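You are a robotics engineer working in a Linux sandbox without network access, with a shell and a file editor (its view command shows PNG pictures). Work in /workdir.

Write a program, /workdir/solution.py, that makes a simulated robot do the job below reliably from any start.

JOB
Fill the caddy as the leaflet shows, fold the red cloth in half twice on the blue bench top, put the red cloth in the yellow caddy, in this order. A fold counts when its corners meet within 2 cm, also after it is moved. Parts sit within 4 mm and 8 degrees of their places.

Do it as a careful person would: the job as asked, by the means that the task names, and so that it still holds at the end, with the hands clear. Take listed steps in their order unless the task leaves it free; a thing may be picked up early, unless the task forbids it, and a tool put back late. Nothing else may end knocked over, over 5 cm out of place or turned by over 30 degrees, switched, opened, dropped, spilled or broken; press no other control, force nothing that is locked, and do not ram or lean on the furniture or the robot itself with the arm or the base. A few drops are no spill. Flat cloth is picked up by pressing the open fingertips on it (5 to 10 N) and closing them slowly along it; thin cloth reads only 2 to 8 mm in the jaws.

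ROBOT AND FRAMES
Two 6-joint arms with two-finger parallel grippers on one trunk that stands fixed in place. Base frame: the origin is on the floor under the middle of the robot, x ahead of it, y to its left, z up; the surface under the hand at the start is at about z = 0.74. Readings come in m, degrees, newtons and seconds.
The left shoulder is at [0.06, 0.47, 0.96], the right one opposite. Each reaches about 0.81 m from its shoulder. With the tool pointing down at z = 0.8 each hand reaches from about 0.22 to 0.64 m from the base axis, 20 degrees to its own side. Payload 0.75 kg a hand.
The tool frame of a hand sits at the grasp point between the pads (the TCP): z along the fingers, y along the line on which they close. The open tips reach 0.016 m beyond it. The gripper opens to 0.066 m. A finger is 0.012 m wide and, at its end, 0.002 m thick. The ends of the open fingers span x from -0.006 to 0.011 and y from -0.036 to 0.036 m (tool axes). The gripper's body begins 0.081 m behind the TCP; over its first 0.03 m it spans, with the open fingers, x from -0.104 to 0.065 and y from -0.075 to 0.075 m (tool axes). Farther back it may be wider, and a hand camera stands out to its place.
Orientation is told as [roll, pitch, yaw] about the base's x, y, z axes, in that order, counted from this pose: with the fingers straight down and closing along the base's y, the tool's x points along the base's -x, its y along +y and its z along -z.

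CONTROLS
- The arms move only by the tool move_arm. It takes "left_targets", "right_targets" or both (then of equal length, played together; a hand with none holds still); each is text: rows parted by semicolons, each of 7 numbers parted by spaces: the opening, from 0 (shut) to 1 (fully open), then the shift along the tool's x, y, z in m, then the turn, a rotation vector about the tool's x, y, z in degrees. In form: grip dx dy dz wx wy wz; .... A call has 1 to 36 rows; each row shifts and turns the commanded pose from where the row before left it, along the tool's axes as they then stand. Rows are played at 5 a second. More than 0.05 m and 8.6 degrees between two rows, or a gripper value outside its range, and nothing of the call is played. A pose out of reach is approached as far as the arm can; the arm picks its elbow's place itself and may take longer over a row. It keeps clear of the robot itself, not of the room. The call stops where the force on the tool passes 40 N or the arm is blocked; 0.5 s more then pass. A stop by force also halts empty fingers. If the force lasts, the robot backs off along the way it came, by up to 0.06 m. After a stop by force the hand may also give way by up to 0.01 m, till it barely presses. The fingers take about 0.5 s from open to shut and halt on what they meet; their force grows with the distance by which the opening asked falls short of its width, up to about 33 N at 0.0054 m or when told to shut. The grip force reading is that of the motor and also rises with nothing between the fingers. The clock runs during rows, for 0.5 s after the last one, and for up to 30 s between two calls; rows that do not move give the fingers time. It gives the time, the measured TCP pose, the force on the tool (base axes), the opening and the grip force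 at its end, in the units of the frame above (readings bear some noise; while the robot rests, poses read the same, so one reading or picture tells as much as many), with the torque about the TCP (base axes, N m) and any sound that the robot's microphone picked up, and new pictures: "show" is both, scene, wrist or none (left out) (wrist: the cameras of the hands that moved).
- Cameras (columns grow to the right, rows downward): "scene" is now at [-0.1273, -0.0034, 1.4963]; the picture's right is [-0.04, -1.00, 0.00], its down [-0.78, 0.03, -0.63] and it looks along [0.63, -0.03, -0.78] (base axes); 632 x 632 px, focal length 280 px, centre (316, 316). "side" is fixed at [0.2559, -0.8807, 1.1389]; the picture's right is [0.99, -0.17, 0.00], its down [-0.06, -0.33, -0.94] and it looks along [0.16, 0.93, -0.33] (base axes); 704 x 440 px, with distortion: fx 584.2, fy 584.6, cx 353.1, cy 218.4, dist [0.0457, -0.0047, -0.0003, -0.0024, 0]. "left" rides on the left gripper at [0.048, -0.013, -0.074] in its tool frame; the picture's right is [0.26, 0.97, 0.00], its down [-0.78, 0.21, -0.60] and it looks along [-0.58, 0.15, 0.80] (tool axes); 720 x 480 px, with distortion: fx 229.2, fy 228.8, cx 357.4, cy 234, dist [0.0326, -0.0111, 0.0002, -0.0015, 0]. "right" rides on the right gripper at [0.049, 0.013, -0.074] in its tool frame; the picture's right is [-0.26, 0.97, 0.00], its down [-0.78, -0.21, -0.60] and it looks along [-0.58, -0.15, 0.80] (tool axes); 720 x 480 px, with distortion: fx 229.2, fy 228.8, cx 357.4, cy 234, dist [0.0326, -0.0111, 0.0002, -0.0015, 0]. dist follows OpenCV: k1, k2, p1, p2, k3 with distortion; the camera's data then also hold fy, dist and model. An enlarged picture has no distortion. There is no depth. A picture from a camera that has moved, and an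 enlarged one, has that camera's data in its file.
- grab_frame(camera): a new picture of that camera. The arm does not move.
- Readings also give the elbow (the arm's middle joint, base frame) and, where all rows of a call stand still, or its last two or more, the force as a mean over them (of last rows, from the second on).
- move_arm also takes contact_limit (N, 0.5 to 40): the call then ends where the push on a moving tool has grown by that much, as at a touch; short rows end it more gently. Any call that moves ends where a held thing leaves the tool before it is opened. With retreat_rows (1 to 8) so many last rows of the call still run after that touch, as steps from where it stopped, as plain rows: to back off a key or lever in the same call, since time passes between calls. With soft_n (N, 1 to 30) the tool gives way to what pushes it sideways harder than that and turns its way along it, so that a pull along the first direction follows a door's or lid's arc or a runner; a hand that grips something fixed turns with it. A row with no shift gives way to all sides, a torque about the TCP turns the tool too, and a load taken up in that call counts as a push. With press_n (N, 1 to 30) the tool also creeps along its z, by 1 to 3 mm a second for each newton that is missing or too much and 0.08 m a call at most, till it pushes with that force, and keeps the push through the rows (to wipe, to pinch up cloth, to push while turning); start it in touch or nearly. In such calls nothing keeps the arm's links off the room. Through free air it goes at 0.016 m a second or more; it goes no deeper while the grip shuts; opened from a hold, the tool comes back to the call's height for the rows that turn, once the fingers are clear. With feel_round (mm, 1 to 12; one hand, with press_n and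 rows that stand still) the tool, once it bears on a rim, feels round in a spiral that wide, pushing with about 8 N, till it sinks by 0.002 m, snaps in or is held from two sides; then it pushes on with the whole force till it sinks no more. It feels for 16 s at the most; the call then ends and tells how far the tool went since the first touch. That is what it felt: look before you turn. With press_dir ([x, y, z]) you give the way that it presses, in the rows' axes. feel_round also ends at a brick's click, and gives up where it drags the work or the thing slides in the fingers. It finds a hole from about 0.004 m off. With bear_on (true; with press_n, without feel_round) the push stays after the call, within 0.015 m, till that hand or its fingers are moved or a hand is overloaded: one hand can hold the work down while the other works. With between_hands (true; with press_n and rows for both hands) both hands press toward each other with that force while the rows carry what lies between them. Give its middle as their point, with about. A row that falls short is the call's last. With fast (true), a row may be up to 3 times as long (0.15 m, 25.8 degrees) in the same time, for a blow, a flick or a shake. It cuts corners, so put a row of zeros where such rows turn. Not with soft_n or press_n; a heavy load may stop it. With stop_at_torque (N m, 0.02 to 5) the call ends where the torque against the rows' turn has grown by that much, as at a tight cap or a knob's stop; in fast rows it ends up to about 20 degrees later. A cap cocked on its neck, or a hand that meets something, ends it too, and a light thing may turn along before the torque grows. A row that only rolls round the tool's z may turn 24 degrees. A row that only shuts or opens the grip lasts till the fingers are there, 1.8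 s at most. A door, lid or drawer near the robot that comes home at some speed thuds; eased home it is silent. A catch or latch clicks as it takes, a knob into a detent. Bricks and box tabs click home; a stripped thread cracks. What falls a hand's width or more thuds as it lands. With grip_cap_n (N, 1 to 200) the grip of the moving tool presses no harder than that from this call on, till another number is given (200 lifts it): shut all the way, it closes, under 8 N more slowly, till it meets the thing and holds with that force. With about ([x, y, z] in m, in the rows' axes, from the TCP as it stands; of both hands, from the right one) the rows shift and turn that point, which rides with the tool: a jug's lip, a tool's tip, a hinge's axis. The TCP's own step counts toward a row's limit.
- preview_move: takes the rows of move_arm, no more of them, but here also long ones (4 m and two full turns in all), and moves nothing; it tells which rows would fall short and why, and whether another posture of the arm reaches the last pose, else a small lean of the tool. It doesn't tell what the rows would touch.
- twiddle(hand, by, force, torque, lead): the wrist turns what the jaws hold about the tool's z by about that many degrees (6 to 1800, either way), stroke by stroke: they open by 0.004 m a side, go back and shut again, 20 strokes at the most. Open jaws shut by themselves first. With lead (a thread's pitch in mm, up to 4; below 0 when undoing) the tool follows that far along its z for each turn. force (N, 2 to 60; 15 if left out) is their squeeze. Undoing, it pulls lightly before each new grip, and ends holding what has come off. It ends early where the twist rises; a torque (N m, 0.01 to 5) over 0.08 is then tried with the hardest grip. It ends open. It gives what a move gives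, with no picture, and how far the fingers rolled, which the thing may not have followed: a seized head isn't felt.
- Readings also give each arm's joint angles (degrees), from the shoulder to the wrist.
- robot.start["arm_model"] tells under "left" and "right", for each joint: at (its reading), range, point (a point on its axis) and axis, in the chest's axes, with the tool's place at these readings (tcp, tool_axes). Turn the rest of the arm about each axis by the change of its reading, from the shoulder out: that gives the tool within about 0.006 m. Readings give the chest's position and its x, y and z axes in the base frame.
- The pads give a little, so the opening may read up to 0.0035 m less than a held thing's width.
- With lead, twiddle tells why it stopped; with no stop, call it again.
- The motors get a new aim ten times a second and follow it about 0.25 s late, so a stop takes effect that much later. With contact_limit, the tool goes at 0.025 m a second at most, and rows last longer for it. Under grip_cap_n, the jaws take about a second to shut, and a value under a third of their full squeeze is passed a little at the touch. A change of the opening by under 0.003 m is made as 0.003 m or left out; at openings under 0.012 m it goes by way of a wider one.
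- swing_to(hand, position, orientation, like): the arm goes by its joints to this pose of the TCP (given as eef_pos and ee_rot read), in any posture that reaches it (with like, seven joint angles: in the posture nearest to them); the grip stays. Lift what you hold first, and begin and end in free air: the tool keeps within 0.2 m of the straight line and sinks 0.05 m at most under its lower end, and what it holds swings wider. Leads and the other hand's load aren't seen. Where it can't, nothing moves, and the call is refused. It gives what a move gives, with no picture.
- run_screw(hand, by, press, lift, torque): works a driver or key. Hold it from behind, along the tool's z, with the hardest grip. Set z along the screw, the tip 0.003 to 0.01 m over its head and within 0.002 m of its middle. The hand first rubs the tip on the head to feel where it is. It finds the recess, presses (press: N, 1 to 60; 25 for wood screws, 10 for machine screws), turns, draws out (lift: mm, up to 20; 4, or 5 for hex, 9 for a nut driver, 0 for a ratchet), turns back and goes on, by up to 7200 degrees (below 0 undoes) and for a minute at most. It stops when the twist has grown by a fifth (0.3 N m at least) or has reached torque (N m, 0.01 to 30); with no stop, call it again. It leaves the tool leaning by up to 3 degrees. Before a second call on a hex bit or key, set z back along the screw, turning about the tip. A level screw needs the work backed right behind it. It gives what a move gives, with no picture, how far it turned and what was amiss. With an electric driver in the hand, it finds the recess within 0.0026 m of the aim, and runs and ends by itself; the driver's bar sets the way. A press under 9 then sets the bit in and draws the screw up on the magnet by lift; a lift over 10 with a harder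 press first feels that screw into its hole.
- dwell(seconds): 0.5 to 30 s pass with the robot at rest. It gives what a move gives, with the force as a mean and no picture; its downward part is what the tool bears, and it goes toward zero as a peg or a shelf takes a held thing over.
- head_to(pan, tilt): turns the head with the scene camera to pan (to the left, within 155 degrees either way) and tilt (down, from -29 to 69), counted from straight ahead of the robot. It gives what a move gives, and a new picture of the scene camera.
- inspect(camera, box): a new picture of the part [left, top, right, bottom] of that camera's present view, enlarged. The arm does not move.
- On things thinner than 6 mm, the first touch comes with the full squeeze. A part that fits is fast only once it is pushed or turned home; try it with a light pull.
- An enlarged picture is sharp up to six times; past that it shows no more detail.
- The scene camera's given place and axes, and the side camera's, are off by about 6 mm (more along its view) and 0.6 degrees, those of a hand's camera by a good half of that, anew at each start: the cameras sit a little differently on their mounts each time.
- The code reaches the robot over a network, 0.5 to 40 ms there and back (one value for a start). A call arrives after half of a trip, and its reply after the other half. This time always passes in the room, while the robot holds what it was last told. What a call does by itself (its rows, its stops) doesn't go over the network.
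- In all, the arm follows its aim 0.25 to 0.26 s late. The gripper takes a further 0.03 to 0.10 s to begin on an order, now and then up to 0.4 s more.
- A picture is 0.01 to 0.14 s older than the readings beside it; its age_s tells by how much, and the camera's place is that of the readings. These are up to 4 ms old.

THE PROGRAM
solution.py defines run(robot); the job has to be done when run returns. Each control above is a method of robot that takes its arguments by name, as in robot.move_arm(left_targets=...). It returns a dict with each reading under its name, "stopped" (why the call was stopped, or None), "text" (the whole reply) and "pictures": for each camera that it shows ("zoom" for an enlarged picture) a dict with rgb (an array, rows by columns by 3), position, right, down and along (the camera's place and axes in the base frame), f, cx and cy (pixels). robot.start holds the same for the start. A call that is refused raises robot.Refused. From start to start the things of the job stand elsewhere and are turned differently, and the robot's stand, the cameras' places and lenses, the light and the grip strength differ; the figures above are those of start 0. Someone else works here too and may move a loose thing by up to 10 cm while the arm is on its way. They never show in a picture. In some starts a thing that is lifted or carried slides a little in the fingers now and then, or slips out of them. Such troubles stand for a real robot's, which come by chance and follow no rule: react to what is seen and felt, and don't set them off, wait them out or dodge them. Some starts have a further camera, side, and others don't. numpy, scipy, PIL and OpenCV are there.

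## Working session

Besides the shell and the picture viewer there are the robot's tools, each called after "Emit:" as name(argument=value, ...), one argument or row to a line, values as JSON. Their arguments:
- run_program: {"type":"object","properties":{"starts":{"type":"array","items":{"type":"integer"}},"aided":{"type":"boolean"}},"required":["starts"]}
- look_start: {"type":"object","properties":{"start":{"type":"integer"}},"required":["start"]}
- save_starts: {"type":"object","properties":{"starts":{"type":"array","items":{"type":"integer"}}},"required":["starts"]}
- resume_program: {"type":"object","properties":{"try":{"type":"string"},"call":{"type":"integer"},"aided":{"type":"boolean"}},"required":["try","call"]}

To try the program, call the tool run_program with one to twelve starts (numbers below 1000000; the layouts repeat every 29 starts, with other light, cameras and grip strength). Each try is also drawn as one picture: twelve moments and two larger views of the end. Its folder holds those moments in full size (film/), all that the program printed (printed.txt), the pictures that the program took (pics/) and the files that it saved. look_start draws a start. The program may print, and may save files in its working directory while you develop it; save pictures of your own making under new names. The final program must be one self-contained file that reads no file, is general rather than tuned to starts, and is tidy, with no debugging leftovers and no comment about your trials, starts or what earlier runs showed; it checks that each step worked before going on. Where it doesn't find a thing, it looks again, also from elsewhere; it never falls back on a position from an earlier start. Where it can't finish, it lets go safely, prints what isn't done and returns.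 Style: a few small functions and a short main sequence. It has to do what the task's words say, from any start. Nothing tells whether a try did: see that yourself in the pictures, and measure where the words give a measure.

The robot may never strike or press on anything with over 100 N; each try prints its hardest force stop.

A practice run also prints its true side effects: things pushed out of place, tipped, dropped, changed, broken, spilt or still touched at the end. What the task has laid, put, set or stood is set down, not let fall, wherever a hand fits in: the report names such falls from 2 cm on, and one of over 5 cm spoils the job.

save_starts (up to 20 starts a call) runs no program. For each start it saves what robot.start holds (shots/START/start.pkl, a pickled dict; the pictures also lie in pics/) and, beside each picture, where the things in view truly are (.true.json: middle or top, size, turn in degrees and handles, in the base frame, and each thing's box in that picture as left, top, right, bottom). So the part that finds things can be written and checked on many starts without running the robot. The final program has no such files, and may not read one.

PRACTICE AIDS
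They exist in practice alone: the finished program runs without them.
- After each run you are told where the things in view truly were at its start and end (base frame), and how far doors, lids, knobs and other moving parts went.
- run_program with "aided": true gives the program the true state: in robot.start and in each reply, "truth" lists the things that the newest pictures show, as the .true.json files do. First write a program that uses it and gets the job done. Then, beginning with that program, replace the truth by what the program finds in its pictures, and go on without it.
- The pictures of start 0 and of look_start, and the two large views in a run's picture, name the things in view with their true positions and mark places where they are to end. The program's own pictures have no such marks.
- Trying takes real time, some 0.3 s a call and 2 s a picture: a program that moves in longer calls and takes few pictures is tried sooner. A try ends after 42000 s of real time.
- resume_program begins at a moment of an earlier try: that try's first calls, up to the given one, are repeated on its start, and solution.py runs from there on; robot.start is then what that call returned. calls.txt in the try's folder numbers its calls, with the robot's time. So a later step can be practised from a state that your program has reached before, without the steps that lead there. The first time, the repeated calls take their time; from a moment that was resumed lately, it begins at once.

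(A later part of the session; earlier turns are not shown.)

```bash
cd /workdir; cat src/b_view.py; cat src/x_dev.py src/x_cloth.py src/e14.py
```

```text
# ---------------------------------------------------------------- pictures

class View:
    """A picture with its camera's pose and lens."""

    def __init__(self, picture):
        axes = np.c_[picture["right"], picture["down"], picture["along"]]
        self.rgb = cv2.GaussianBlur(picture["rgb"].astype(np.float32), (0, 0), 0.8)
        self.told = frame(Rotation.from_matrix(axes).as_matrix(), picture["position"])
        self.pose = self.told
        self.focal = np.array([picture["f"], picture.get("fy", picture["f"])])
        self.centre = np.array([picture["cx"], picture["cy"]]) - 0.5
        self.dist = np.array(picture.get("dist", np.zeros(5)), float)

    def pixel(self, points, pose=None):
        """Where points of the base frame show; those behind the camera fall outside."""
        local = apply(inv(self.pose if pose is None else pose), points)
        x, y = (np.clip(local[..., i] / np.maximum(local[..., 2], 1e-4), -2.2, 2.2) for i in (0, 1))
        k1, k2, p1, p2, k3 = self.dist
        r = np.minimum(x * x + y * y, 4)
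        return self.centre + self.focal * np.stack(
            [x * k + 2 * p1 * x * y + p2 * (r + 2 * x * x), y * k + p1 * (r + 2 * y * y) + 2 * p2 * x * y], -1)

    def on_plane(self, pixels, height):
        """The points at a given height that show at pixels of an undistorted picture."""
        flat = (pixels - self.centre) / self.focal
        rays = np.insert(flat, 2, 1, axis=-1) @ self.pose[:3, :3].T
        return self.pose[:3, 3] + rays * (height - self.pose[2, 3]) / rays[..., 2:]

    def outline(self, mask, height):
        """The outline of the mask's largest patch, taken to lie at a given height."""
        mask = cv2.morphologyEx(mask.astype(np.uint8), cv2.MORPH_CLOSE, np.ones((3, 3)))
        patches = cv2.findContours(mask, cv2.RETR_EXTERNAL, cv2.CHAIN_APPROX_NONE)[0]
        if not patches:
            raise Trouble("nothing of that colour is in view")
        return self.on_plane(max(patches, key=cv2.contourArea)[:, 0], height)

    def box(self, points):
        """The part of the picture that holds the points."""
        pixels, size = self.pixel(points), np.array(self.rgb.shape[1::-1])
        low, high = np.clip(pixels.min(0), 0, size), np.clip(pixels.max(0), 0, size)
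        half = size / 2 * np.clip(((high - low) / size).max(), 1 / 6, 1)
        middle = np.clip((low + high) / 2, half, size - half)
        return [int(round(v)) for v in np.r_[middle - half, middle + half]]


def sample(image, pixels):
    pixels = pixels.astype(np.float32)
    return cv2.remap(image, pixels[..., 0], pixels[..., 1], cv2.INTER_LINEAR, borderValue=(np.nan,) * 4)


def yellowness(rgb):
    """From 0.2 to 0.6 on the caddy, about 0 on wood and white, below 0 on the bench."""
    red, green, blue = np.moveaxis(rgb, -1, 0)
    return (green - blue - np.abs(red - green)) / (rgb.max(-1) + 10)


def middles(ends):
    """Middle and outward normal of short edges given by the pixels of their two ends."""
    return ends.mean(0), unit((ends[1] - ends[0])[..., ::-1] * [-1, 1])


def fit_edges(project, strength, spread, reaches):
    """Fit a model's edges to a picture.

    project(x) gives the edges' ends in pixels, strength(pixels) the step across them along
    rows of pixels; spread is the prior's deviation of x. Gives x, its information matrix and
    which edges were met.
    """
    x, prior = np.zeros(len(spread)), np.diag(1 / np.square(spread))
    for reach in reaches:
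        middle, normal = middles(project(x))
        steps = np.arange(-reach - 2, reach + 2.1, 0.5)
        step = np.nan_to_num(strength(middle[:, None] + steps[:, None] * normal[:, None]))
        peaks = (step[:, 1:-1] > 1) & (step[:, 1:-1] >= np.maximum(step[:, :-2], step[:, 2:]))
        steps, seen = steps[2:-2], peaks.any(1)
        best = np.argmax(peaks * (step * np.exp(-0.5 * (steps / reach) ** 2))[:, 1:-1], 1) + 1
        before, peak, after = (step[np.arange(len(step)), best + i] for i in (-1, 0, 1))
        fine = 0.25 * np.clip((before - after) / np.minimum(before - 2 * peak + after, -1e-6), -2, 2)
        found = middle + (steps[best] + fine)[:, None] * normal
        for scale in reach / np.array([3, 3, 5, 5]):
            miss, slope = slopes(lambda y: ((project(y).mean(0) - found) * normal).sum(1), x)
            weight = seen / (2 * scale * (1 + (miss / scale) ** 2)) ** 2
            information = slope.T @ (slope * weight[:, None])
            x = x - np.linalg.solve(information + prior, slope.T @ (weight * miss) + prior @ x)
    return x, information, seen & (np.abs(miss) < reaches[-1] / 3)


# ---------------------------------------------------------------- the caddy

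def caddy_edges(eye):
    """Short edges on the caddy's outline and round its holes, seen from a point; all in the caddy's frame.

    The yellow lies to their left. Also tells which of them are rims of plain holes.
    """
    corners = [(-0.13, -0.124), (0.07, -0.124), (0.13, -0.124), (0.13, 0.124), (0.07, 0.124), (-0.13, 0.124)]
    edges = []
    for a, b in itertools.pairwise(np.insert(corners + corners[:1], 2, 0, axis=1)):
        height = 0 if np.cross(eye - a, b - a)[2] > 0 else RIM if min(a[0], b[0]) > 0 else WALL
        shares = np.arange(0.0035, norm(b - a), 0.007)
        edges += [(a + unit(b - a) * share + UP * height, unit(b - a), False) for share in shares]
    for (x, y, radius), angle in itertools.product(HOLES.values(), rad(np.arange(0, 360, 12))):
        plain = radius < 0.015
        edges.append(([x, y, RIM] + along(angle) * (radius if plain else 0.0227), along(angle - np.pi / 2), plain))
    points, ways, plain = map(np.array, zip(*edges))
    return points + 0.0005 * np.array([-1, 1])[:, None, None] * ways, plain


def best_overlap(view, poses):
    """Of many similar poses of the caddy, the one whose edges lie best on the picture's."""
    edges, plain = caddy_edges(apply(inv(poses[len(poses) // 2]), view.pose[:3, 3]))
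    score = cv2.GaussianBlur(np.clip(yellowness(view.rgb), 0, 0.2), (0, 0), 2)
    middle, normal = middles(view.pixel(apply_each(poses, edges[:, ~plain])))
    return poses[np.argmax(np.nansum(sample(score, middle - 3 * normal) - sample(score, middle + 3 * normal), 1))]


def fit_caddy(view, caddy, spread=(0.01, 0.04), reaches=(24, 14, 8, 5, 3, 3)):
    """The camera pose from which the caddy looks as it does, its information, and the edges met."""
    edges, plain = caddy_edges(apply(inv(caddy), view.pose[:3, 3]))
    edges = apply(caddy, edges)

    def strength(pixels):
        rows = sample(view.rgb, pixels)
        wide = np.pad(rows, ((0, 0), (8, 3), (0, 0)), "edge")
        yellow, red = yellowness(wide), wide[..., 0] + 1
        inner = np.minimum(yellow[:, :-15], yellow[:, 5:-10])
        fall = np.where(plain[:, None], 1 - red[:, 15:] / red[:, 5:-10], inner - yellow[:, 15:])
        return norm(rows[:, :-4] - rows[:, 4:], axis=2) / 12 * np.clip(fall / 0.08 - 1, 0, 1) * (inner > 0.06)

    x, information, met = max((fit_edges(lambda x: view.pixel(edges, view.pose @ nudge(x)), strength, np.repeat(spread, 3),
                                         reaches[first:]) for first in range(len(reaches) - 2)), key=lambda fit: fit[2].sum())
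    return view.pose @ nudge(x), information, met


def find_caddy(view):
    """Search a scene picture for the caddy: its pose, and how many of its edges were met."""
    outline = view.outline(yellowness(view.rgb) > 0.17, BENCH + 0.015)
    (x, y), _, angle = cv2.minAreaRect(outline[:, :2].astype(np.float32))
    shifts, fits = np.arange(-0.021, 0.022, 0.003), []
    for quarter in (0, 90, 180, 270):
        caddy = best_overlap(view, np.array([
            frame(turn(UP * rad(angle + quarter + off)), (x + dx, y + dy, BENCH))
            for off in (-3, -1.5, 0, 1.5, 3) for dx in shifts for dy in shifts]))
        pose, _, met = fit_caddy(view, caddy, (0.02, 0.03), (8, 5, 3, 3))
        fits.append((view.pose @ inv(pose) @ caddy, met.sum()))
    return max(fits, key=lambda fit: fit[1])


def levelled(pose):
    """The same pose, flat on the bench."""
    return frame(turn(UP * heading(pose[:, 0])), (pose[0, 3], pose[1, 3], BENCH))


# ---------------------------------------------------------------- the cloth

def redness(rgb):
    """About 0.6 on the cloth; below 0.2 on the bench, the caddy and wood."""
    red, green, blue = np.moveaxis(rgb, -1, 0)
    return (red - green - np.abs(green - blue)) / (red + 20)


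def cloth_outline(view, height=BENCH + 0.002):
    return view.outline(redness(view.rgb) > 0.2, height)


def corners_of(outline):
    """An outline's four corners: near left, near right, far right, far left."""
    angle = rad((cv2.minAreaRect(outline[:, :2].astype(np.float32))[2] + 45) % 90 - 45)
    return np.array([outline[np.argmax(outline @ along(angle + way))] for way in rad([135, 225, 315, 45])])


def fit_outline(view, outline, spread=(0.008, 0.015), reaches=(24, 12, 6, 4)):
    """The camera pose from which the cloth's outline looks as it does, its information, and the edges met."""
    red, edges = redness(view.rgb), np.stack([outline[:-12:8], outline[12::8]])

    def strength(pixels):
        rows = sample(red, pixels)
        return (rows[:, :-4] - rows[:, 4:]) / 0.1 * (sample(view.rgb.max(2), pixels)[:, 4:] > 70)

    x, information, met = fit_edges(lambda x: view.pixel(edges, view.pose @ nudge(x)),
                                    strength, np.repeat(spread, 3), reaches)
    return view.pose @ nudge(x), information, met


import pickle
np.set_printoptions(precision=3,suppress=True,linewidth=170)
TRUTH={}
import builtins
_log=open('log.txt','w')
def print(*a): builtins.print(*a,file=_log,flush=True)
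_call=Cell.call
def _note(r):
    for t in r.get('truth') or []: TRUTH[t['name']+('T' if 'top' in t else '')]=t
def _spy(self,control,**a):
    r=_call(self,control,**a); _note(r)
    if r.get('stopped'): print('STOP',r['time_s'],r['stopped'])
    extra=[l for l in r['text'].split('\n') if not l.startswith(('left_','right_','time_s','chest','head pan','truth','left joints','right joints','stopped','stops so')) and l.strip()]
    if extra and control in ('move_arm','swing_to'): print('TEXT',r.get('time_s'),' | '.join(extra)[:260])
    return r
Cell.call=_spy
U=np.repeat([1e3,57.3],3)
TAB=np.array([[0.455, -0.2, 0.384, 0.258], [0.51, -0.227, 0.398, 0.266], [0.509, -0.284, 0.399, 0.239], [0.534, -0.249, 0.385, 0.236], [0.44, -0.045, 0.404, 0.432], [0.511, -0.257, 0.401, 0.272], [0.56, -0.494, 0.455, 0.02], [0.455, -0.35, 0.384, 0.06], [0.557, -0.21, 0.459, 0.298], [0.496, -0.358, 0.41, 0.104], [0.455, -0.2, 0.41, 0.204], [0.471, -0.299, 0.384, 0.208], [0.474, -0.45, 0.415, 0.072], [0.505, -0.15, 0.447, 0.284], [0.455, -0.3, 0.387, 0.146], [0.487, -0.394, 0.405, 0.165], [0.507, -0.344, 0.383, 0.118], [0.455, -0.2, 0.415, 0.232], [0.51, -0.259, 0.407, 0.264], [0.481, -0.324, 0.418, 0.088], [0.539, -0.256, 0.397, 0.171], [0.447, -0.406, 0.377, 0.079], [0.526, -0.317, 0.388, 0.114], [0.48, -0.354, 0.385, 0.134], [0.483, -0.216, 0.386, 0.219], [0.455, -0.2, 0.403, 0.221], [0.473, -0.22, 0.414, 0.266], [0.488, -0.237, 0.413, 0.227], [0.565, -0.34, 0.419, 0.154]])
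def layout():
    return int(np.argmin(norm(TAB-[*TRUTH['yellow caddy']['centre'][:2],*TRUTH['red cloth']['centre'][:2]],axis=1)))
def say(arm,tag='',goal=None):
    H=arm.hand()
    print(tag,arm.side[0],'t',arm.cell.reply['time_s'],H[:3,3],'' if goal is None else (gap(goal,H)*U).round(1),'F',arm.reading('force'),'gap',arm.reading('finger_gap'),arm.reading('gripper_force'))
def to_scene(cell):
    t=TRUTH['yellow caddy']; return cell.caddy@inv(frame(turn(UP*rad(t['yaw'])),(*t['centre'][:2],BENCH)))
def cloth(cell,tag='',pic=True):
    if not hasattr(cell,'cbox'):
        m=np.array(TRUTH['red cloth']['centre']); cell.cbox=m+np.array([[-.2,.25,0],[.2,-.25,0],[.2,.25,.12],[-.2,-.25,0]])
    if pic: cell.scene(cell.cbox)
    t=TRUTH['red cloth']; c=apply(cell.G,t['own_corners'])
    print(tag,'cloth',(c-[0,0,.74]).__mul__(1000).round().astype(int).tolist(),t['top_z'],t.get('lies_open')); return c

def guarded(f):
    def run(robot):
        try: f(robot)
        except Exception:
            import traceback; print(traceback.format_exc()[-700:])
    return run
N={'purple':'purple capped bottle','blue':'blue capped bottle','green':'green capped bottle','red':'red capped bottle','spirit':'small spirit bottle','thermometer':'thermometer case','marker':'black labelling marker'}
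D=[]
def keep(tag,v,arm,part,**more):
    D.append(dict(tag=tag,k=part.name,rgb=cv2.imencode('.png',v.rgb.astype(np.uint8))[1],pose=v.pose,focal=v.focal,centre=v.centre,dist=v.dist,hand=arm.hand(),truth=dict(TRUTH.get(N[part.name],{})),caddy=arm.cell.caddy,**more))
    pickle.dump(D[-1],open('d.pkl','ab'))
def err(cell,part,pose):
    t=TRUTH.get(N[part.name])
    if not t: return ''
    return ((apply(pose,UP*part.height/2)-apply(cell.G,t['centre']))*1e3).round(1),round((np.degrees(heading(pose[:,0])-heading(cell.G[:,0]))-t['yaw']+90+180)%360-180),t['tilt']
def at_tip(point,yaw,tilt=0): return tool_pose(point,yaw,tilt)@inv(TIP)
def fit_tilt(arm,pts,yaw,lo=0):
    return next(t for t in rad(np.arange(lo,70,2)) if all(arm.stretch(at_tip(p,yaw,t))<.58 for p in pts))
def about_tip(P,rv):
    T=P@TIP; return frame(turn(rv)@T[:3,:3],T[:3,3])@inv(TIP)
def eased(arm,P):
    axis=unit(np.cross(P[:3,2],(P@TIP)[:3,3]-arm.shoulder))
    for a in rad(np.arange(0,70)):
        Q=about_tip(P,axis*a)
        if arm.reaches(Q): return Q
    raise Trouble('out of reach')
def see(cell,tag=''):
    m=np.array(TRUTH['red cloth']['centre'])
    if not hasattr(cell,'cbox'): cell.cbox=m+np.array([[-.2,.25,0],[.2,-.25,0],[.2,.25,.12],[-.2,-.25,0]])
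    o=cloth_outline(cell.scene(cell.cbox)); cloth(cell,tag,False); return o
def sight_cloth(arm,o):
    v=arm.look(); before=arm.hand()
    pose,info,met=fit_outline(v,o)
    arm.learn_eye(pose,info); print('sight',arm.side,met.sum(),len(met),(gap(before,arm.hand())*U).round(1))
def pinch(cell,poses,o,op=1.0,n=6,steps=6):
    for a,P in poses.items():
        a.swing(eased(a,shifted(P,UP*.14))); a.jaws(1)
        if o is not None: sight_cloth(a,o)
        a.jaws(op)
        if len(poses)>1 and a is cell.left and norm((poses[cell.left]-poses[cell.right])[:3,3])<.25: a.park()
    light={}
    for a,P in list(poses.items())[::-1]:
        if norm((a.hand()-P)[:3,3])>.2: a.swing(eased(a,shifted(P,UP*.1)@frame(origin=(0,0,-.04))))
        light[a]=a.press(P,n); say(a,'press',P)
    if len(poses)==1: a.look()
    pushed={a:a.aim for a in poses}
    for g in (np.r_[np.linspace(op,0,steps+1)[1:],0,0],[0,0,0]):
        with contextlib.suppress(Trouble):
            cell.play({a:[(pushed[a],x) for x in g] for a in poses}); break
    for a,P in poses.items(): say(a,'shut',P); a.stopped=False
    cell.play({a:[(light[a],0)] for a in poses})
def line(H,way):
    a,b=[(P@TIP)[:3,3] for P in H.values()]; u=unit(np.cross(UP,a-b)); u*=np.sign(u@way)
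    return frame(turn(UP*heading(u)),(a+b)/2)
def fold(cell,H,way,goal,depth,pull,tag):
    F=line(H,way)
    rel={a:shifted(inv(F)@P,np.array([0,1,0])*np.sign((inv(F)@P@TIP)[1,3])*pull/2) for a,P in H.items()}
    drag=depth+.02; hang=depth-.015
    def at(G,x,z,roll=0): return {a:eased(a,G@nudge([x,0,z,0,roll,0])@rel[a]) for a in H}
    def go(*ps): cell.move({a:[p[a] for p in ps] for a in H},step=.02)
    top=goal@frame(origin=(-drag,0,0))
    go(at(F,0,.02),at(F,0,depth/2),*[at(blend(F,top,s),0,depth+.02) for s in (0,.25,.5,.75,1)])
    cloth(cell,tag+'up'); print([a.reading('finger_gap') for a in H])
    if tag=='2':
        for a in H: a.look()
    path=[at(goal,-drag*(1-s),h,rad(15)*s) for s,h in ((0,hang),(.2,hang-.012),(.4,hang*.72),(.6,hang*.48),(.8,hang*.25),(1,.008))]
    go(*path)
    cell.play({a:[(a.aim,.15),(a.aim,.3)] for a in H})
    go(at(goal,.02,.028,rad(15)),at(goal,.02,.13,rad(15)))
    for a in H: a.park()
    return see(cell,tag+'done')
def fold1(cell,mid,rho,op=.7,inset=.019,pull=.008,off=0,way=1):
    L,R=cell.arms; o=see(cell); c=corners_of(o); c[:,2]=BENCH+.001
    X=unit(c[3]+c[2]-c[0]-c[1]); Y=np.cross(UP,X); hx=heading(X)
    A=(c[1]+c[2])/2; B=(c[0]+c[3])/2; Y=unit(B-A); M=(A+B)/2-X*off; A=edge(o,M,-Y)+Y*inset; B=edge(o,M,Y)-Y*inset
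    H={L:at_tip(B,hx-np.pi/2,fit_tilt(L,[B],hx-np.pi/2,10)),R:at_tip(A,hx+np.pi/2,fit_tilt(R,[A],hx+np.pi/2,10))}
    pinch(cell,H,o,op)
    rho+=np.pi*(way<0); return fold(cell,H,X*way,frame(turn(UP*rho),np.r_[mid,BENCH+.001]+along(rho)*.075),.15,pull,'1')
def edge(o,M,u):
    v=np.cross(UP,u); s=o[(abs((o-M)@v)<.025)&((o-M)@u>0)]; return M+u*np.median((s-M)@u)
def fold2(cell,o,rho,folded,dy,tf,to,inset=.008,op=.7,pull=.004,side=-1,shift=.0):
    L,R=cell.arms
    c=apply(frame(turn(UP*rho)),corners_of(apply(frame(turn(UP*-rho)),o)))
    Y=unit(c[0]-c[1]); X=np.cross(Y,UP); M=(c[0]+c[1])/2+X*.07; M[2]=BENCH+.001
    other=L if folded is R else R
    A=edge(o,M,X)-X*.02; B=edge(o,M,-X)+X*inset; print('grips',A,B,norm(A-B))
    H={folded:at_tip(A,heading(-X)+rad(dy),rad(tf)),other:at_tip(B,heading(X),rad(to))}; print('stretch',[a.stretch(P) for a,P in H.items()])
    H={a:H[a] for a in cell.arms}
    pinch(cell,H,o,op)
    F=line(H,Y*side)
    return fold(cell,H,Y*side,F@frame(origin=(.09+shift,0,0)),.19,pull,'2')
def begin(robot,arms=(0,1)):
    cell=Cell(robot); _note(robot.start); k=layout(); survey(cell); cell.G=to_scene(cell)
    for i in arms: calibrate(cell.arms[i]); cell.arms[i].park()
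    return cell,k

def save(cell): pickle.dump(dict(errors=[(a.errors,a.doubt,a.aim,a.leaning) for a in cell.arms],caddy=cell.caddy,G=cell.G,se=cell.scene_error),open('state.pkl','wb'))
def strip(o,rho=0):
    c=apply(frame(turn(UP*rho)),corners_of(apply(frame(turn(UP*-rho)),o))); Y=unit(c[0]+c[3]-c[1]-c[2]); M=c.mean(0); M[2]=BENCH
    return M,np.cross(Y,UP),Y
def scoop_pose(a,E,out,op,roll,clear=.005):
    half=op*.033; g=E+out*(clear-half*np.cos(roll))+UP*((half+.002)*np.sin(roll))
    yaw=heading(np.cross(out,UP)); yaw+=np.pi*(np.cos(yaw-a.bearing(g))<0)
    return next(P for t in rad(np.arange(0,45,2)) for P in [about_tip(at_tip(g+UP*.008*np.sin(t),yaw,t),np.cross(UP,out)*roll)] if a.reaches(P))
@guarded
def run(robot):
    cell,k=begin(robot); L,R=cell.arms
    o=fold1(cell,(.38,.07),0,way=-1); save(cell)
    for a,(op,roll,push) in zip((L,R),{21:((.6,5,0),(1,4,0)),12:((1,4,0),(.6,5,0)),6:((.6,10,0),(.6,40,.03)),19:((.6,35,.03),(.8,8,0))}[k]):
        M,X,Y=strip(o); out=Y if a is L else -Y
        P=scoop_pose(a,edge(o,M,out),out,op,rad(roll))
        if push:
            a.swing(shifted(P,UP*.1)); a.jaws(op); light=a.press(P,3); a.look()
            cell.play({a:[(shifted(a.aim,-out*push*s/6),op) for s in range(1,7)]}); a.look(); a.jaws(.4,.2,0,0,0); P=shifted(P,-out*push)
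        else: pinch(cell,{a:P},o,op,7)
        a.move(shifted(P,UP*.02),eased(a,shifted(P,UP*.1-out*.03)),step=.02); a.look(); cloth(cell,f'{op} {roll} lifted'); print(a.reading('finger_gap'))
        a.move(shifted(P,UP*.006+out*.02),step=.02); a.jaws(.3,.6,op); a.move(eased(a,shifted(P,UP*.1+out*.03))); a.park()
        o=see(cell,'after')
```

```bash
cd /workdir; cat src/b_item.py src/d_fill.py; cat mk.sh lg.sh mont.py lib.py
```

```text
# ---------------------------------------------------------------- the parts

Part = collections.namedtuple("Part", "name cap body height radius shoulder cap_radius cap_foot grip label")
BOTTLE = (0.085, 0.0177, 0.06, 0.0135, 0.07, 0.087, 0.053)
PEN = (0.125, 0.0067, 0.1, 0.0077, 0.1, 0.114, None)
PARTS = [*(Part(colour, colour, "white", *BOTTLE) for colour in ("purple", "blue", "green", "red")),
         Part("spirit", "black", "black", 0.089, 0.0124, 0.062, 0.0095, 0.072, 0.089, 0.038),
         Part("thermometer", "orange", "grey", *PEN), Part("marker", "black", "black", *PEN)]

PALETTE = [                         # how things show, in shade and in gloss
    ("bench", 130, 155, 180), ("bench", 158, 176, 200), ("white", 215, 215, 215), ("grey", 115, 120, 132),
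    ("black", 55, 52, 56), ("black", 85, 84, 90), ("yellow", 200, 175, 50), ("yellow", 235, 225, 150),
    ("yellow", 160, 130, 30), ("orange", 225, 135, 50), ("orange", 230, 160, 95), ("purple", 170, 88, 208),
    ("blue", 70, 125, 215), ("blue", 105, 155, 230), ("green", 80, 187, 117), ("red", 217, 86, 85)]


def colours(view):
    """For each pixel, the name of the nearest colour of the palette; the bench sets the white balance."""
    def tone(rgb):
        return np.log(np.asarray(rgb) + 12) @ [[1.6, 0, 0.15], [-1.6, 1, 0.15], [0, -1, 0.15]]

    ahead = view.on_plane(np.indices(view.rgb.shape[:2])[::-1].transpose(1, 2, 0), BENCH)[..., 0]
    bench = view.rgb[(view.rgb[..., 2] > 1.1 * view.rgb[..., 0] + 5) & (ahead > 0.25) & (ahead < 0.85)]
    gains = PALETTE[0][1:] / np.median(bench, 0) if len(bench) else np.ones(3)
    tones = tone(view.rgb * np.sqrt(gains * gains.mean()))
    return np.array([name for name, *_ in PALETTE])[np.argmin([norm(tones - tone(rgb), axis=2) for _, *rgb in PALETTE], 0)]


def coverage(view, mask, poses, heights, widths):
    """For each pose of a part, the share of points at these heights and sideways offsets that fall on the mask."""
    feet, axes = poses[:, None, :3, 3], poses[:, None, :3, 2]
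    sides = unit(np.cross(axes, feet - view.pose[:3, 3]))
    height, width = np.array(list(itertools.product(heights, widths))).T[..., None]
    return np.nan_to_num(sample(mask.astype(np.float32), view.pixel(feet + axes * height + sides * width))).mean(1)


def likeness(view, masks, part, poses):
    """For each pose, how well the colours on and round the part's cap and body fit, from 0 to 1."""
    def share(which, heights, widths):
        return coverage(view, masks[which], poses, heights, widths)

    cap, body = np.linspace(part.cap_foot, part.height, 4), np.linspace(part.height - 0.08, part.cap_foot - 0.025, 5)
    inside, outside = np.array([-0.7, 0, 0.7]), np.array([-1, 1])
    return (share(0, cap, inside * part.cap_radius) * (0.4 + 0.6 * share(1, body, inside * part.radius))
            * (1 - share(0, cap, outside * (part.cap_radius + 0.004)))
            * (1 - share(0, [part.height + 1.5 * part.cap_radius + 0.004], inside * part.cap_radius) / 2)
            * (1 - share(1, body, outside * (part.radius + 0.004))))


def find_part(view, part):
    """The likeliest poses of a part that stands or lies in a picture, best first."""
    tones = colours(view)
    masks, found = (tones == part.cap, tones == part.body), []
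    pixels = np.argwhere(masks[0][::2, ::2])[:, ::-1] * 2
    for axes in [np.eye(3)] + [turn(UP * yaw) @ turn([0, np.pi / 2, 0]) for yaw in rad(np.arange(0, 360, 10))]:
        reach = axes[:, 2] * (part.cap_foot + part.height) / 2
        feet = view.on_plane(pixels, BENCH + 0.002 + max(reach[2], part.radius)) - reach
        feet = feet[(feet[:, 0] > 0.17) & (feet[:, 0] < 0.8)][:30000]
        if len(feet):
            poses = np.tile(frame(axes), (len(feet), 1, 1))
            poses[:, :3, 3] = feet
            scores = likeness(view, masks, part, poses) * (1 if axes[2, 2] > 0.5 else 0.5)
            for _ in range(3):
                found.append((scores.max(), poses[scores.argmax()]))
                scores = scores * (norm(feet - feet[scores.argmax()], axis=1) > 0.03)
    return [(score, pose) for score, pose in sorted(found, key=lambda fit: -fit[0])[:4] if score > 0.15]


def part_edges(part, eye):
    """Short edges on a part's outline and under its cap, seen from a point; all in the part's frame."""
    facing, edges = heading(eye), []
    for radius, low, high in ((part.radius, 0.001, part.shoulder), (part.cap_radius, part.cap_foot, part.height - 0.001)):
        half = np.arccos(min(radius / norm(eye[:2]), 1))
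        for side, z in itertools.product((-half, half), np.arange(low + 0.002, high - 0.002, 0.002)):
            edges.append([along(facing + side) * radius + UP * (z + end) for end in (0, 0.0005)])
        rims = [(low, eye[2] > 0 or low > 0.001)] + [(high, eye[2] < high)] * (low > 0.001)
        for z, near in rims:
            for angle in np.linspace(-half, half, 20) if near else np.linspace(half, 2 * np.pi - half, 28):
                edges.append([along(facing + angle + end) * radius + UP * z for end in (-0.02, 0.02)])
    return np.transpose(edges, (1, 0, 2))


def contrast(before, after):
    """Over 1 where two colours differ clearly."""
    return norm(before - after, axis=-1) / (0.0125 * (before + after).mean(-1) + 2)


def fit_part(view, part, pose, spread):
    """A part's pose (origin at its foot) fitted to a picture, and the share of its edges that were met.

    The spread bounds the shift of its top and its lean from the given pose.
    """
    edges = part_edges(part, apply(inv(pose), view.pose[:3, 3])) - UP * part.height
    smooth, blurred = (cv2.GaussianBlur(view.rgb, (0, 0), sigma) for sigma in (1, 2.5))
    steps = np.random.default_rng(0).uniform(-1, 1, (3000, 6)) * np.r_[spread, 0]
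    tops = pose @ frame(origin=UP * part.height) @ np.array([nudge(step) for step in steps])
    middle, normal = middles(view.pixel(apply_each(tops, edges[:, ::2])))
    scores = np.nansum(np.minimum(contrast(sample(blurred, middle + 2 * normal), sample(blurred, middle - 2 * normal)), 6), 1)

    def strength(pixels):
        rows = sample(smooth, pixels)
        return np.log2(1 + contrast(rows[:, :-4], rows[:, 4:]))

    fits = []
    for top in tops[np.argsort(-scores)[:6]]:
        x, _, met = fit_edges(lambda x: view.pixel(apply(top @ nudge(np.r_[x, 0]), edges)), strength,
                              np.array(spread) / 2, (10, 6, 4, 3, 3))
        fits.append((top @ nudge(np.r_[x, 0]) @ frame(origin=-UP * part.height), met.mean()))
    return max(fits, key=lambda fit: fit[1])


def label_heading(view, part, foot):
    """The way that a standing bottle's label faces, or None if it is hidden."""
    angles = heading(view.pose[:3, 3] - foot) + rad(np.arange(-70, 71))
    ring = foot + np.array([along(angle) for angle in angles]) * part.radius
    rows = UP * np.linspace(-0.0025, 0.0025, 6)[:, None, None]
    band, plain = (sample(view.rgb.min(2), view.pixel(ring + rows + UP * z)) for z in (part.label, 0.0635))
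    printed = np.nan_to_num(np.abs(band - plain.mean(0)).max(0))
    level = max(0.5 * np.percentile(printed, 92), 30)
    ways = angles[70] + rad(np.arange(-135, 136))
    scores = (np.abs(ways[:, None] - angles) <= rad(65)) @ np.clip(printed / level - 1, -0.5, 0.5)
    return ways[scores > scores.max() - 0.01].mean() if scores.max() > 6 else None
# ---------------------------------------------------------------- filling the caddy

CARRY = 0.135                       # how far a part is lifted to pass over the others


def corners_round(part, pose, margin):
    reach = part.radius + margin
    return apply(pose, list(itertools.product((-reach, reach), (-reach, reach), (-0.01, part.height + 0.005))))


def seat(caddy, part):
    """A part's pose in its hole; its x is the way that the label faces."""
    return caddy @ frame(turn(UP * -np.pi / 2), (*HOLES[part.name][:2], FLOOR))


def grasp(part, foot, yaw, tilt):
    return tool_pose(foot + UP * part.grip, yaw, tilt)


def work_area(cell):
    y = cell.caddy[1, 3]
    return np.array(list(itertools.product((0.2, 0.7), (y - 0.36, y + 0.5), (BENCH, BENCH + 0.12))))


def overview(cell):
    """A scene picture of the work area; if the caddy has been moved, it is found anew."""
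    for arm in cell.arms:
        arm.park()
    view, corners = cell.scene(work_area(cell)), caddy_corners(cell.caddy)
    eye, _, met = fit_caddy(view, cell.caddy, (0.003, 0.005))
    keep('over',view,cell.right,PARTS[0],T=dict(TRUTH),G=getattr(cell,'G',None)) #DEV
    print('over',met.sum(),np.abs(view.pixel(corners, eye) - view.pixel(corners)).max().round(1)) #DEV
    if met.sum() < 80 or np.abs(view.pixel(corners, eye) - view.pixel(corners)).max() > 3:
        survey(cell)
        view = cell.scene(work_area(cell))
    return view


def seated(cell, part):
    """Whether a part's cap shows where it belongs."""
    goal = seat(cell.caddy, part)
    view = cell.scene(corners_round(part, goal, 0.03))
    cover = coverage(view, colours(view) == part.cap, goal[None],
                     np.linspace(part.cap_foot + 0.003, part.height, 5), np.linspace(-0.6, 0.6, 5) * part.cap_radius)
    print('seated',part.name,cover,err(cell,part,goal)) #DEV
    return cover[0] > 0.3


def lookouts(cell, view):
    """Pictures to search in, each with its camera: the scene's, then the hands' from above."""
    yield view, cell.scene
    for arm, y in ((cell.right, cell.caddy[1, 3]), (cell.left, cell.caddy[1, 3] + 0.35)):
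        point = np.array([0.3, np.clip(y, arm.shoulder[1] - 0.4, arm.shoulder[1] + 0.4), 1.1])
        arm.swing(tool_pose(point, 0, rad(15)))
        yield arm.look(work_area(cell)), arm.look
        arm.park()


def locate(cell, view, part):
    """A part's pose, and whether the way that its label faces is known."""
    for view, camera in lookouts(cell, view):
        for score, pose in find_part(view, part):
            close = camera(corners_round(part, pose, 0.03))
            standing = pose[2, 2] > 0.5
            pose, share = fit_part(close, part, pose, (0.012, 0.012, 0.003, 0.003, 0.003) if standing else
                                   (0.008, 0.008, 0.012, 0.1, 0.1))
            keep('cand',close,cell.right,part,fit=pose,G=getattr(cell,'G',None)) #DEV
            print('cand',part.name,round(score,2),round(share,2),standing,pose[:3,3]) #DEV
            if share > 0.47 and not standing:
                raise Trouble(f"the {part.name} is lying")
            if share > 0.47:
                way = label_heading(close, part, pose[:3, 3]) if part.label else 0
                hidden = heading(pose[:3, 3] - close.pose[:3, 3])
                return frame(turn(UP * (hidden if way is None else way)), pose[:3, 3]), way is not None
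    raise Trouble(f"the {part.name} isn't in view")


def awkwardness(arm, part, foot, yaw, tilt):
    """How awkward it is to hold a standing part in this way; inf if the arm can't."""
    pose = grasp(part, foot, yaw, tilt)
    swerve, stretch = np.arccos(np.cos(yaw - arm.bearing(foot))), arm.stretch(shifted(pose, UP * 0.04))
    if swerve > rad(160) - 2 * tilt * (tilt > rad(20)) or stretch > STRETCH:
        return np.inf
    to_eye = unit(((pose @ arm.mount)[:3, 3] - foot)[:2])
    ways = [(seat(arm.cell.caddy, other)[:3, 3] - foot)[:2] for other in PARTS[:PARTS.index(part)]]
    hidden = any(norm(way) < 0.055 and unit(way) @ to_eye > 0.7 for way in ways)
    return tilt + swerve * (0.05 + tilt) + 10 * max(0, stretch - 0.555) + hidden * (0.1 if part.label else 1)


def plan(arm, part, pose, goal, tilts, slack):
    """The least awkward way to take a part and set it down within `slack` of the goal's turn:
    (awkwardness, tilt, yaw to take, yaw to set down)."""
    yaws, spin = rad(np.arange(0, 360, 10)), heading(goal[:, 0]) - heading(pose[:, 0])
    amiss = np.where(np.cos(yaws[:, None] - yaws) < np.cos(slack) - 1e-6, np.inf, 0)
    ways = []
    for tilt in rad(tilts):
        taking, setting = (np.array([awkwardness(arm, part, at[:3, 3], yaw + more, tilt) for yaw in yaws])
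                           for at, more in ((pose, 0), (goal, spin)))
        costs = taking[:, None] + setting + amiss
        i, j = np.unravel_index(costs.argmin(), costs.shape)
        ways.append((costs[i, j], tilt, yaws[i], yaws[j] + spin))
    return min(ways)


def free_spots(cell, view):
    """Points of the bench and of the caddy's bay with nothing near them."""
    tones = colours(view)
    bench = np.array(list(itertools.product(np.arange(0.28, 0.56, 0.02), np.arange(-0.7, 0.3, 0.02), [BENCH])))
    bay = apply(cell.caddy, list(itertools.product((-0.09, -0.06, -0.03), (-0.08, -0.04, 0, 0.04, 0.08), [FLOOR])))
    round_them = [along(angle) * reach for angle in rad(np.arange(0, 360, 20)) for reach in (0.01, 0.022, 0.034)]
    return np.concatenate([spots[sample(np.float32(tones == colour), view.pixel(spots[:, None] + round_them)).min(1) > 0.5]
                           for spots, colour in ((bench, "bench"), (bay, "yellow"))])


def choose_move(cell, spots, part, pose, known):
    """Arm, goal and way: into the hole if that can be done, else to a better place on the bench."""
    goal, foot = seat(cell.caddy, part), pose[:3, 3]
    for arm in (cell.right, cell.left) * known:
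        way = plan(arm, part, pose, goal, range(0, 31, 5), 0 if part.label else np.pi)
        if way[0] < np.inf and (arm is cell.right or arm.stretch(grasp(part, goal[:3, 3], way[3], way[1])) < 0.56):
            return arm, goal, way
    top = UP * (part.grip + 0.04)
    arm = min(cell.arms, key=lambda arm: arm.least_tilt(foot + top) + (arm is cell.left) * 0.1)
    leans = np.array([(max(arm.least_tilt(at + top) for at in (foot, spot)), cell.right.least_tilt(spot + top)) for spot in spots])
    costs = leans.sum(1) + np.abs(norm(spots - cell.right.shoulder, axis=1) - 0.47) + 0.2 * norm(spots - foot, axis=1)
    for i in np.argsort(costs)[:np.isfinite(costs).sum()]:
        goal = frame(turn(UP * heading(cell.lenses["scene"].told[:3, 3] - spots[i])), spots[i])
        way = plan(arm, part, pose, goal, np.degrees(leans[i, 0]) + np.arange(0, 7, 2), np.pi if known else 1)
        if way[0] < np.inf:
            return arm, goal, way
    raise Trouble(f"no arm can move the {part.name}")


def take(arm, part, pose, yaw, tilt):
    """Grip a standing part by its cap and lift it."""
    hover = grasp(part, pose[:3, 3], yaw, tilt) @ frame(origin=(0, 0, -0.055))
    arm.swing(arm.raised(hover, 0.06))
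    arm.grip = 2 * part.cap_radius / 0.066 + 0.33
    arm.move(hover)
    view = arm.look(corners_round(part, pose, 0.025))
    seen, share = fit_part(view, part, pose, (0.015, 0.015, 0.009, 0.02, 0.02))
    keep('take',view,arm,part,fit=seen,guess=pose) #DEV
    print('take',part.name,arm.side,round(share,2),(gap(pose,seen)*U).round(1)) #DEV
    if share < 0.45:
        raise Trouble(f"the {part.name} is no longer there")
    goal = grasp(part, seen[:3, 3] + (seen[:3, 2] - UP) * part.grip, yaw, tilt)
    arm.move(goal @ frame(origin=(0, 0, -0.012)), step=0.02)
    arm.settle(goal, 0.0025, 3)
    arm.jaws(0, 0, grip_cap_n=25)
    say(arm,'shut',goal) #DEV
    if not 2 * part.cap_radius - 0.005 < arm.reading("finger_gap") < 2 * part.radius + 0.004:
        raise Trouble(f"the fingers missed the {part.name}")
    hand = arm.hand()
    arm.held = inv(hand) @ frame(pose[:3, :3], seen[:3, 3])
    arm.move(shifted(hand, UP * 0.034), arm.raised(hand, CARRY), step=0.015)


def sight_held(arm, part, sightings, points=()):
    """Measure how the part lies in the fingers, in a picture that also holds the points.
    Reflections and edges behind it can mislead, so the sighting nearest to the others counts."""
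    hand = arm.hand()
    view = arm.look([*corners_round(part, hand @ arm.held, 0.02), *points])
    pose, share = fit_part(view, part, hand @ arm.held, (0.004, 0.004, 0.004, 0.03, 0.03))
    slid, more = fit_part(view, part, hand @ arm.held, (0.008, 0.008, 0.015, 0.25, 0.25))
    print('held',round(share,2),round(more,2),(twist(inv(hand@arm.held)@pose)*U).round(1),(twist(inv(hand@arm.held)@slid)*U).round(1),'foot',(apply(inv(hand),pose[:3,3])*1e3).round(1)) #DEV
    keep('held',view,arm,part,fit=pose,guess=hand@arm.held) #DEV
    if max(share, more) < 0.45:
        raise Trouble(f"the {part.name} isn't seen in the fingers")
    if more > share + 0.12:
        sightings.clear()
        pose = slid
    sightings.insert(0, inv(hand) @ pose)
    arm.held = min(sightings, key=lambda held: sum(norm((held - other)[:3, 3]) for other in sightings))
    return view


def sight_hole(arm, part, sightings):
    """Look at the held part over the caddy. Gives its seat, as the arm would go to it."""
    caddy = arm.cell.caddy
    view = sight_held(arm, part, sightings, corners_round(part, seat(caddy, part), 0.04)[::2] + UP * RIM)
    eye, _, met = fit_caddy(view, caddy)
    print('hole',met.sum(),(gap(view.pose,eye)*U).round(1)) #DEV
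    if met.sum() < 40:
        raise Trouble(f"the hole for the {part.name} isn't in sight")
    return seat(view.pose @ inv(eye) @ caddy, part)


def upright(arm, goal, yaw):
    """The tool's pose, at about that yaw, that stands the held part on the goal."""
    pose = goal @ inv(arm.held)
    return goal @ frame(turn(UP * (yaw + np.pi / 2 - heading(pose[:, 1])))) @ inv(arm.held)


def lower(arm, goal, mouth):
    """Lower the held part's foot to the goal, or till it meets something; it is brought dead on line
    at the height of the hole's mouth. Gives the height that is left."""
    lagging, foot = 0, (arm.hand() @ arm.held)[:3, 3]
    for _ in range(40):
        miss, height = goal[:3, 3] - foot, foot[2] - goal[2, 3]
        if height < 0.001 or lagging > 0.0045:
            break
        inside = height < mouth - 0.005
        off_line = 0 < height - mouth < 0.005 and norm(miss[:2]) > 0.0006 and lagging < 0.002
        drop = min(height, 0.005) if inside else 0 if off_line else 0.002
        due = foot + arm.creep(arm.held[:3, 3], np.r_[miss[:2] * (0 if inside else 0.8), -drop])
        foot = (arm.hand() @ arm.held)[:3, 3]
        lagging = max(0, 0.9 * lagging + foot[2] - due[2])
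        print('  low',((foot-goal[:3,3])*1e3).round(1),drop,round(lagging*1e3,1),arm.reading('force')) #DEV
    return foot[2] - goal[2, 3]


def let_go(arm):
    """Open a little and withdraw."""
    arm.jaws(*(np.linspace(0.003, 0.011, 3) + min(arm.reading("finger_gap"), 0.055)) / 0.066)
    arm.held, hand = None, arm.hand()
    arm.move(arm.raised(hand, 0.035), arm.raised(hand, 0.09), step=0.015)


def insert(arm, part, yaw):
    """Put the held part into its hole."""
    goal, mouth = seat(arm.cell.caddy, part), RIM - FLOOR
    arm.carry(arm.raised(upright(arm, goal, yaw), CARRY))
    for attempt in range(4):
        sightings = [arm.held]
        for height in (0.055, 0.035 - 0.004 * attempt, 0.012):
            arm.move(arm.raised(upright(arm, goal, yaw), mouth + height), step=0.015)
            goal = sight_hole(arm, part, sightings)
        left = lower(arm, goal, mouth)
        print('left',part.name,round(left*1e3,1)) #DEV
        if left < 0.012:
            return let_go(arm)
        arm.move(arm.raised(arm.hand(), 0.03), step=0.01)
    raise Trouble(f"the {part.name} doesn't go into its hole")


def stand(arm, part, goal, yaw):
    """Stand the held part on the bench."""
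    arm.carry(arm.raised(upright(arm, goal, yaw), CARRY))
    sightings = [arm.held]
    for height in (0.05, 0.025):
        arm.move(arm.raised(upright(arm, goal, yaw), height), step=0.015)
        with contextlib.suppress(Trouble):
            sight_held(arm, part, sightings)
    arm.move(shifted(upright(arm, goal, yaw), UP * 0.014), step=0.015)
    lower(arm, shifted(goal, UP * -0.02), -1)
    let_go(arm)


def recover(arm, part, spots):
    """After a mishap: stand what the hand still holds on a free spot, and withdraw."""
    hand = arm.hand()
    if arm.held is None or arm.reading("finger_gap") < 0.008:
        return let_go(arm)
    arm.move(arm.raised(hand, 0.034), arm.raised(hand, 0.08), step=0.015)
    for spot in sorted(spots, key=lambda spot: norm(spot - hand[:3, 3])):
        if arm.reaches(shifted(upright(arm, frame(origin=spot), arm.bearing(spot)), UP * 0.04)):
            return stand(arm, part, frame(origin=spot), arm.bearing(spot))
    raise Trouble(f"there is no place to put the {part.name} down")


def stow(cell, part):
    """Bring a part into its hole, by way of the bench where it has to be turned or handed over."""
    view = overview(cell)
    for _ in range(7):
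        spots, (pose, known) = free_spots(cell, view), locate(cell, view, part)
        print('loc',part.name,pose[:3,3],known,err(cell,part,pose)) #DEV
        arm, goal, (_, tilt, yaw, end_yaw) = choose_move(cell, spots, part, pose, known)
        print('plan',arm.side,goal[:3,3],np.degrees([tilt,yaw,end_yaw]).round()) #DEV
        direct = np.allclose(goal, seat(cell.caddy, part))
        try:
            take(arm, part, pose, yaw, tilt)
            insert(arm, part, end_yaw) if direct else stand(arm, part, goal, end_yaw)
        except Trouble as trouble:
            print(f"{trouble}; trying again")
            recover(arm, part, spots)
        view = overview(cell)
        if direct and seated(cell, part):
            return
    raise Trouble(f"the {part.name} isn't in its hole")


def fill(cell):
    for part in PARTS:
        stow(cell, part)


#!/bin/bash
cd /workdir; cat src/a_base.py src/b_view.py src/b_item.py src/c_arm.py $(for f in "$@"; do echo src/$f.py; done) > solution.py; python3 -m py_compile solution.py; date
#!/bin/bash
# lg.sh run pattern
for d in /workdir/runs/$1*; do echo "== $(basename $d)"; grep -E "$2" $d/log.txt | sed 's/array//g' | cut -c1-${3:-170}; done
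import sys,glob,cv2,numpy as np
# usage: mont.py runglob[,runglob] pattern cols size [first last]
runs,pat,cols,sz=sys.argv[1],sys.argv[2],int(sys.argv[3]),int(sys.argv[4])
fs=[]
for rg in runs.split(','):
  for run in sorted(glob.glob('runs/'+rg)):
    f=sorted(f for p in pat.split(',') for f in glob.glob(f'{run}/pics/*{p}*.png')+glob.glob(f'{run}/*{p}*.png') if '/000_' not in f)
    if len(sys.argv)>5: f=f[int(sys.argv[5]):(int(sys.argv[6]) or None)]
    fs+=f
ims=[]
for f in fs:
    im=cv2.imread(f); k=sz/im.shape[1]; im=cv2.resize(im,None,fx=k,fy=k,interpolation=cv2.INTER_AREA)
    cv2.putText(im,f.split('/')[1][9:]+':'+f.split('/')[-1][:-4],(3,14),0,0.45,(0,0,0),3)
    cv2.putText(im,f.split('/')[1][9:]+':'+f.split('/')[-1][:-4],(3,14),0,0.45,(0,255,255),1); ims.append(im)
rows=[ims[i:i+cols] for i in range(0,len(ims),cols)]
W=np.zeros((sum(max(i.shape[0] for i in r) for r in rows),cols*sz,3),np.uint8); y=0
for r in rows:
    for j,im in enumerate(r): W[y:y+im.shape[0],j*sz:j*sz+im.shape[1]]=im
    y+=max(i.shape[0] for i in r)
cv2.imwrite('v/a.png',W); print(len(ims),W.shape)
import sys,pickle,glob,json,time
sys.path.insert(0,'/workdir')
exec(open('/workdir/src/a_base.py').read()+open('/workdir/src/b_view.py').read()+open('/workdir/src/b_item.py').read())
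from tr import *
np.set_printoptions(precision=2,suppress=True,linewidth=170)
def load(png):
    p=json.load(open(png[:-4]+'.json')); p={k:(np.array(v) if isinstance(v,list) else v) for k,v in p.items()}
    p['rgb']=cv2.imread(png)[...,::-1]; return p
def mk(d):
    v=View.__new__(View); v.rgb=d['rgb'].astype(np.float32); v.pose=v.told=d['pose']; v.focal=d['focal']; v.centre=d['centre']; v.dist=d['dist']; return v
def draw(im,px,col=(255,0,0)):
    for p in px.reshape(-1,2):
        if np.isfinite(p).all(): cv2.circle(im,(int(p[0]*16),int(p[1]*16)),14,col,-1,cv2.LINE_AA,4)
def sheet(ims,cols,f='v/a.png'):
    h=max(i.shape[0] for i in ims); w=max(i.shape[1] for i in ims); W=np.zeros((h*-(-len(ims)//cols),w*cols,3),np.uint8)
    for j,i in enumerate(ims): W[j//cols*h:j//cols*h+i.shape[0],j%cols*w:j%cols*w+i.shape[1]]=i
    cv2.imwrite(f,W[...,::-1])
PP={p.name:p for p in PARTS}
N={'purple':'purple capped bottle','blue':'blue capped bottle','green':'green capped bottle','red':'red capped bottle','spirit':'small spirit bottle','thermometer':'thermometer case','marker':'black labelling marker'}
def scene_of(s,key='all'):
    d=pickle.load(open(f'runs/004_start{s}/d.pkl','rb')); v=View(d[key]); T=d['T']; t=T['yellow caddy']
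    C=frame(turn(UP*rad(t['yaw'])),(*t['centre'][:2],BENCH)); v.pose=fit_caddy(v,C,(.01,.02),(20,14,8,5,3,3))[0]; return v,T,C
S4=(1,2,3,4,6,8,13,15,17,21,23,28)

def kept(run):
    out=[]; f=open(f'runs/{run}/d.pkl','rb')
    while True:
        try: d=pickle.load(f)
        except EOFError: return out
        d['rgb']=cv2.imdecode(d['rgb'],1); out.append(d)
```

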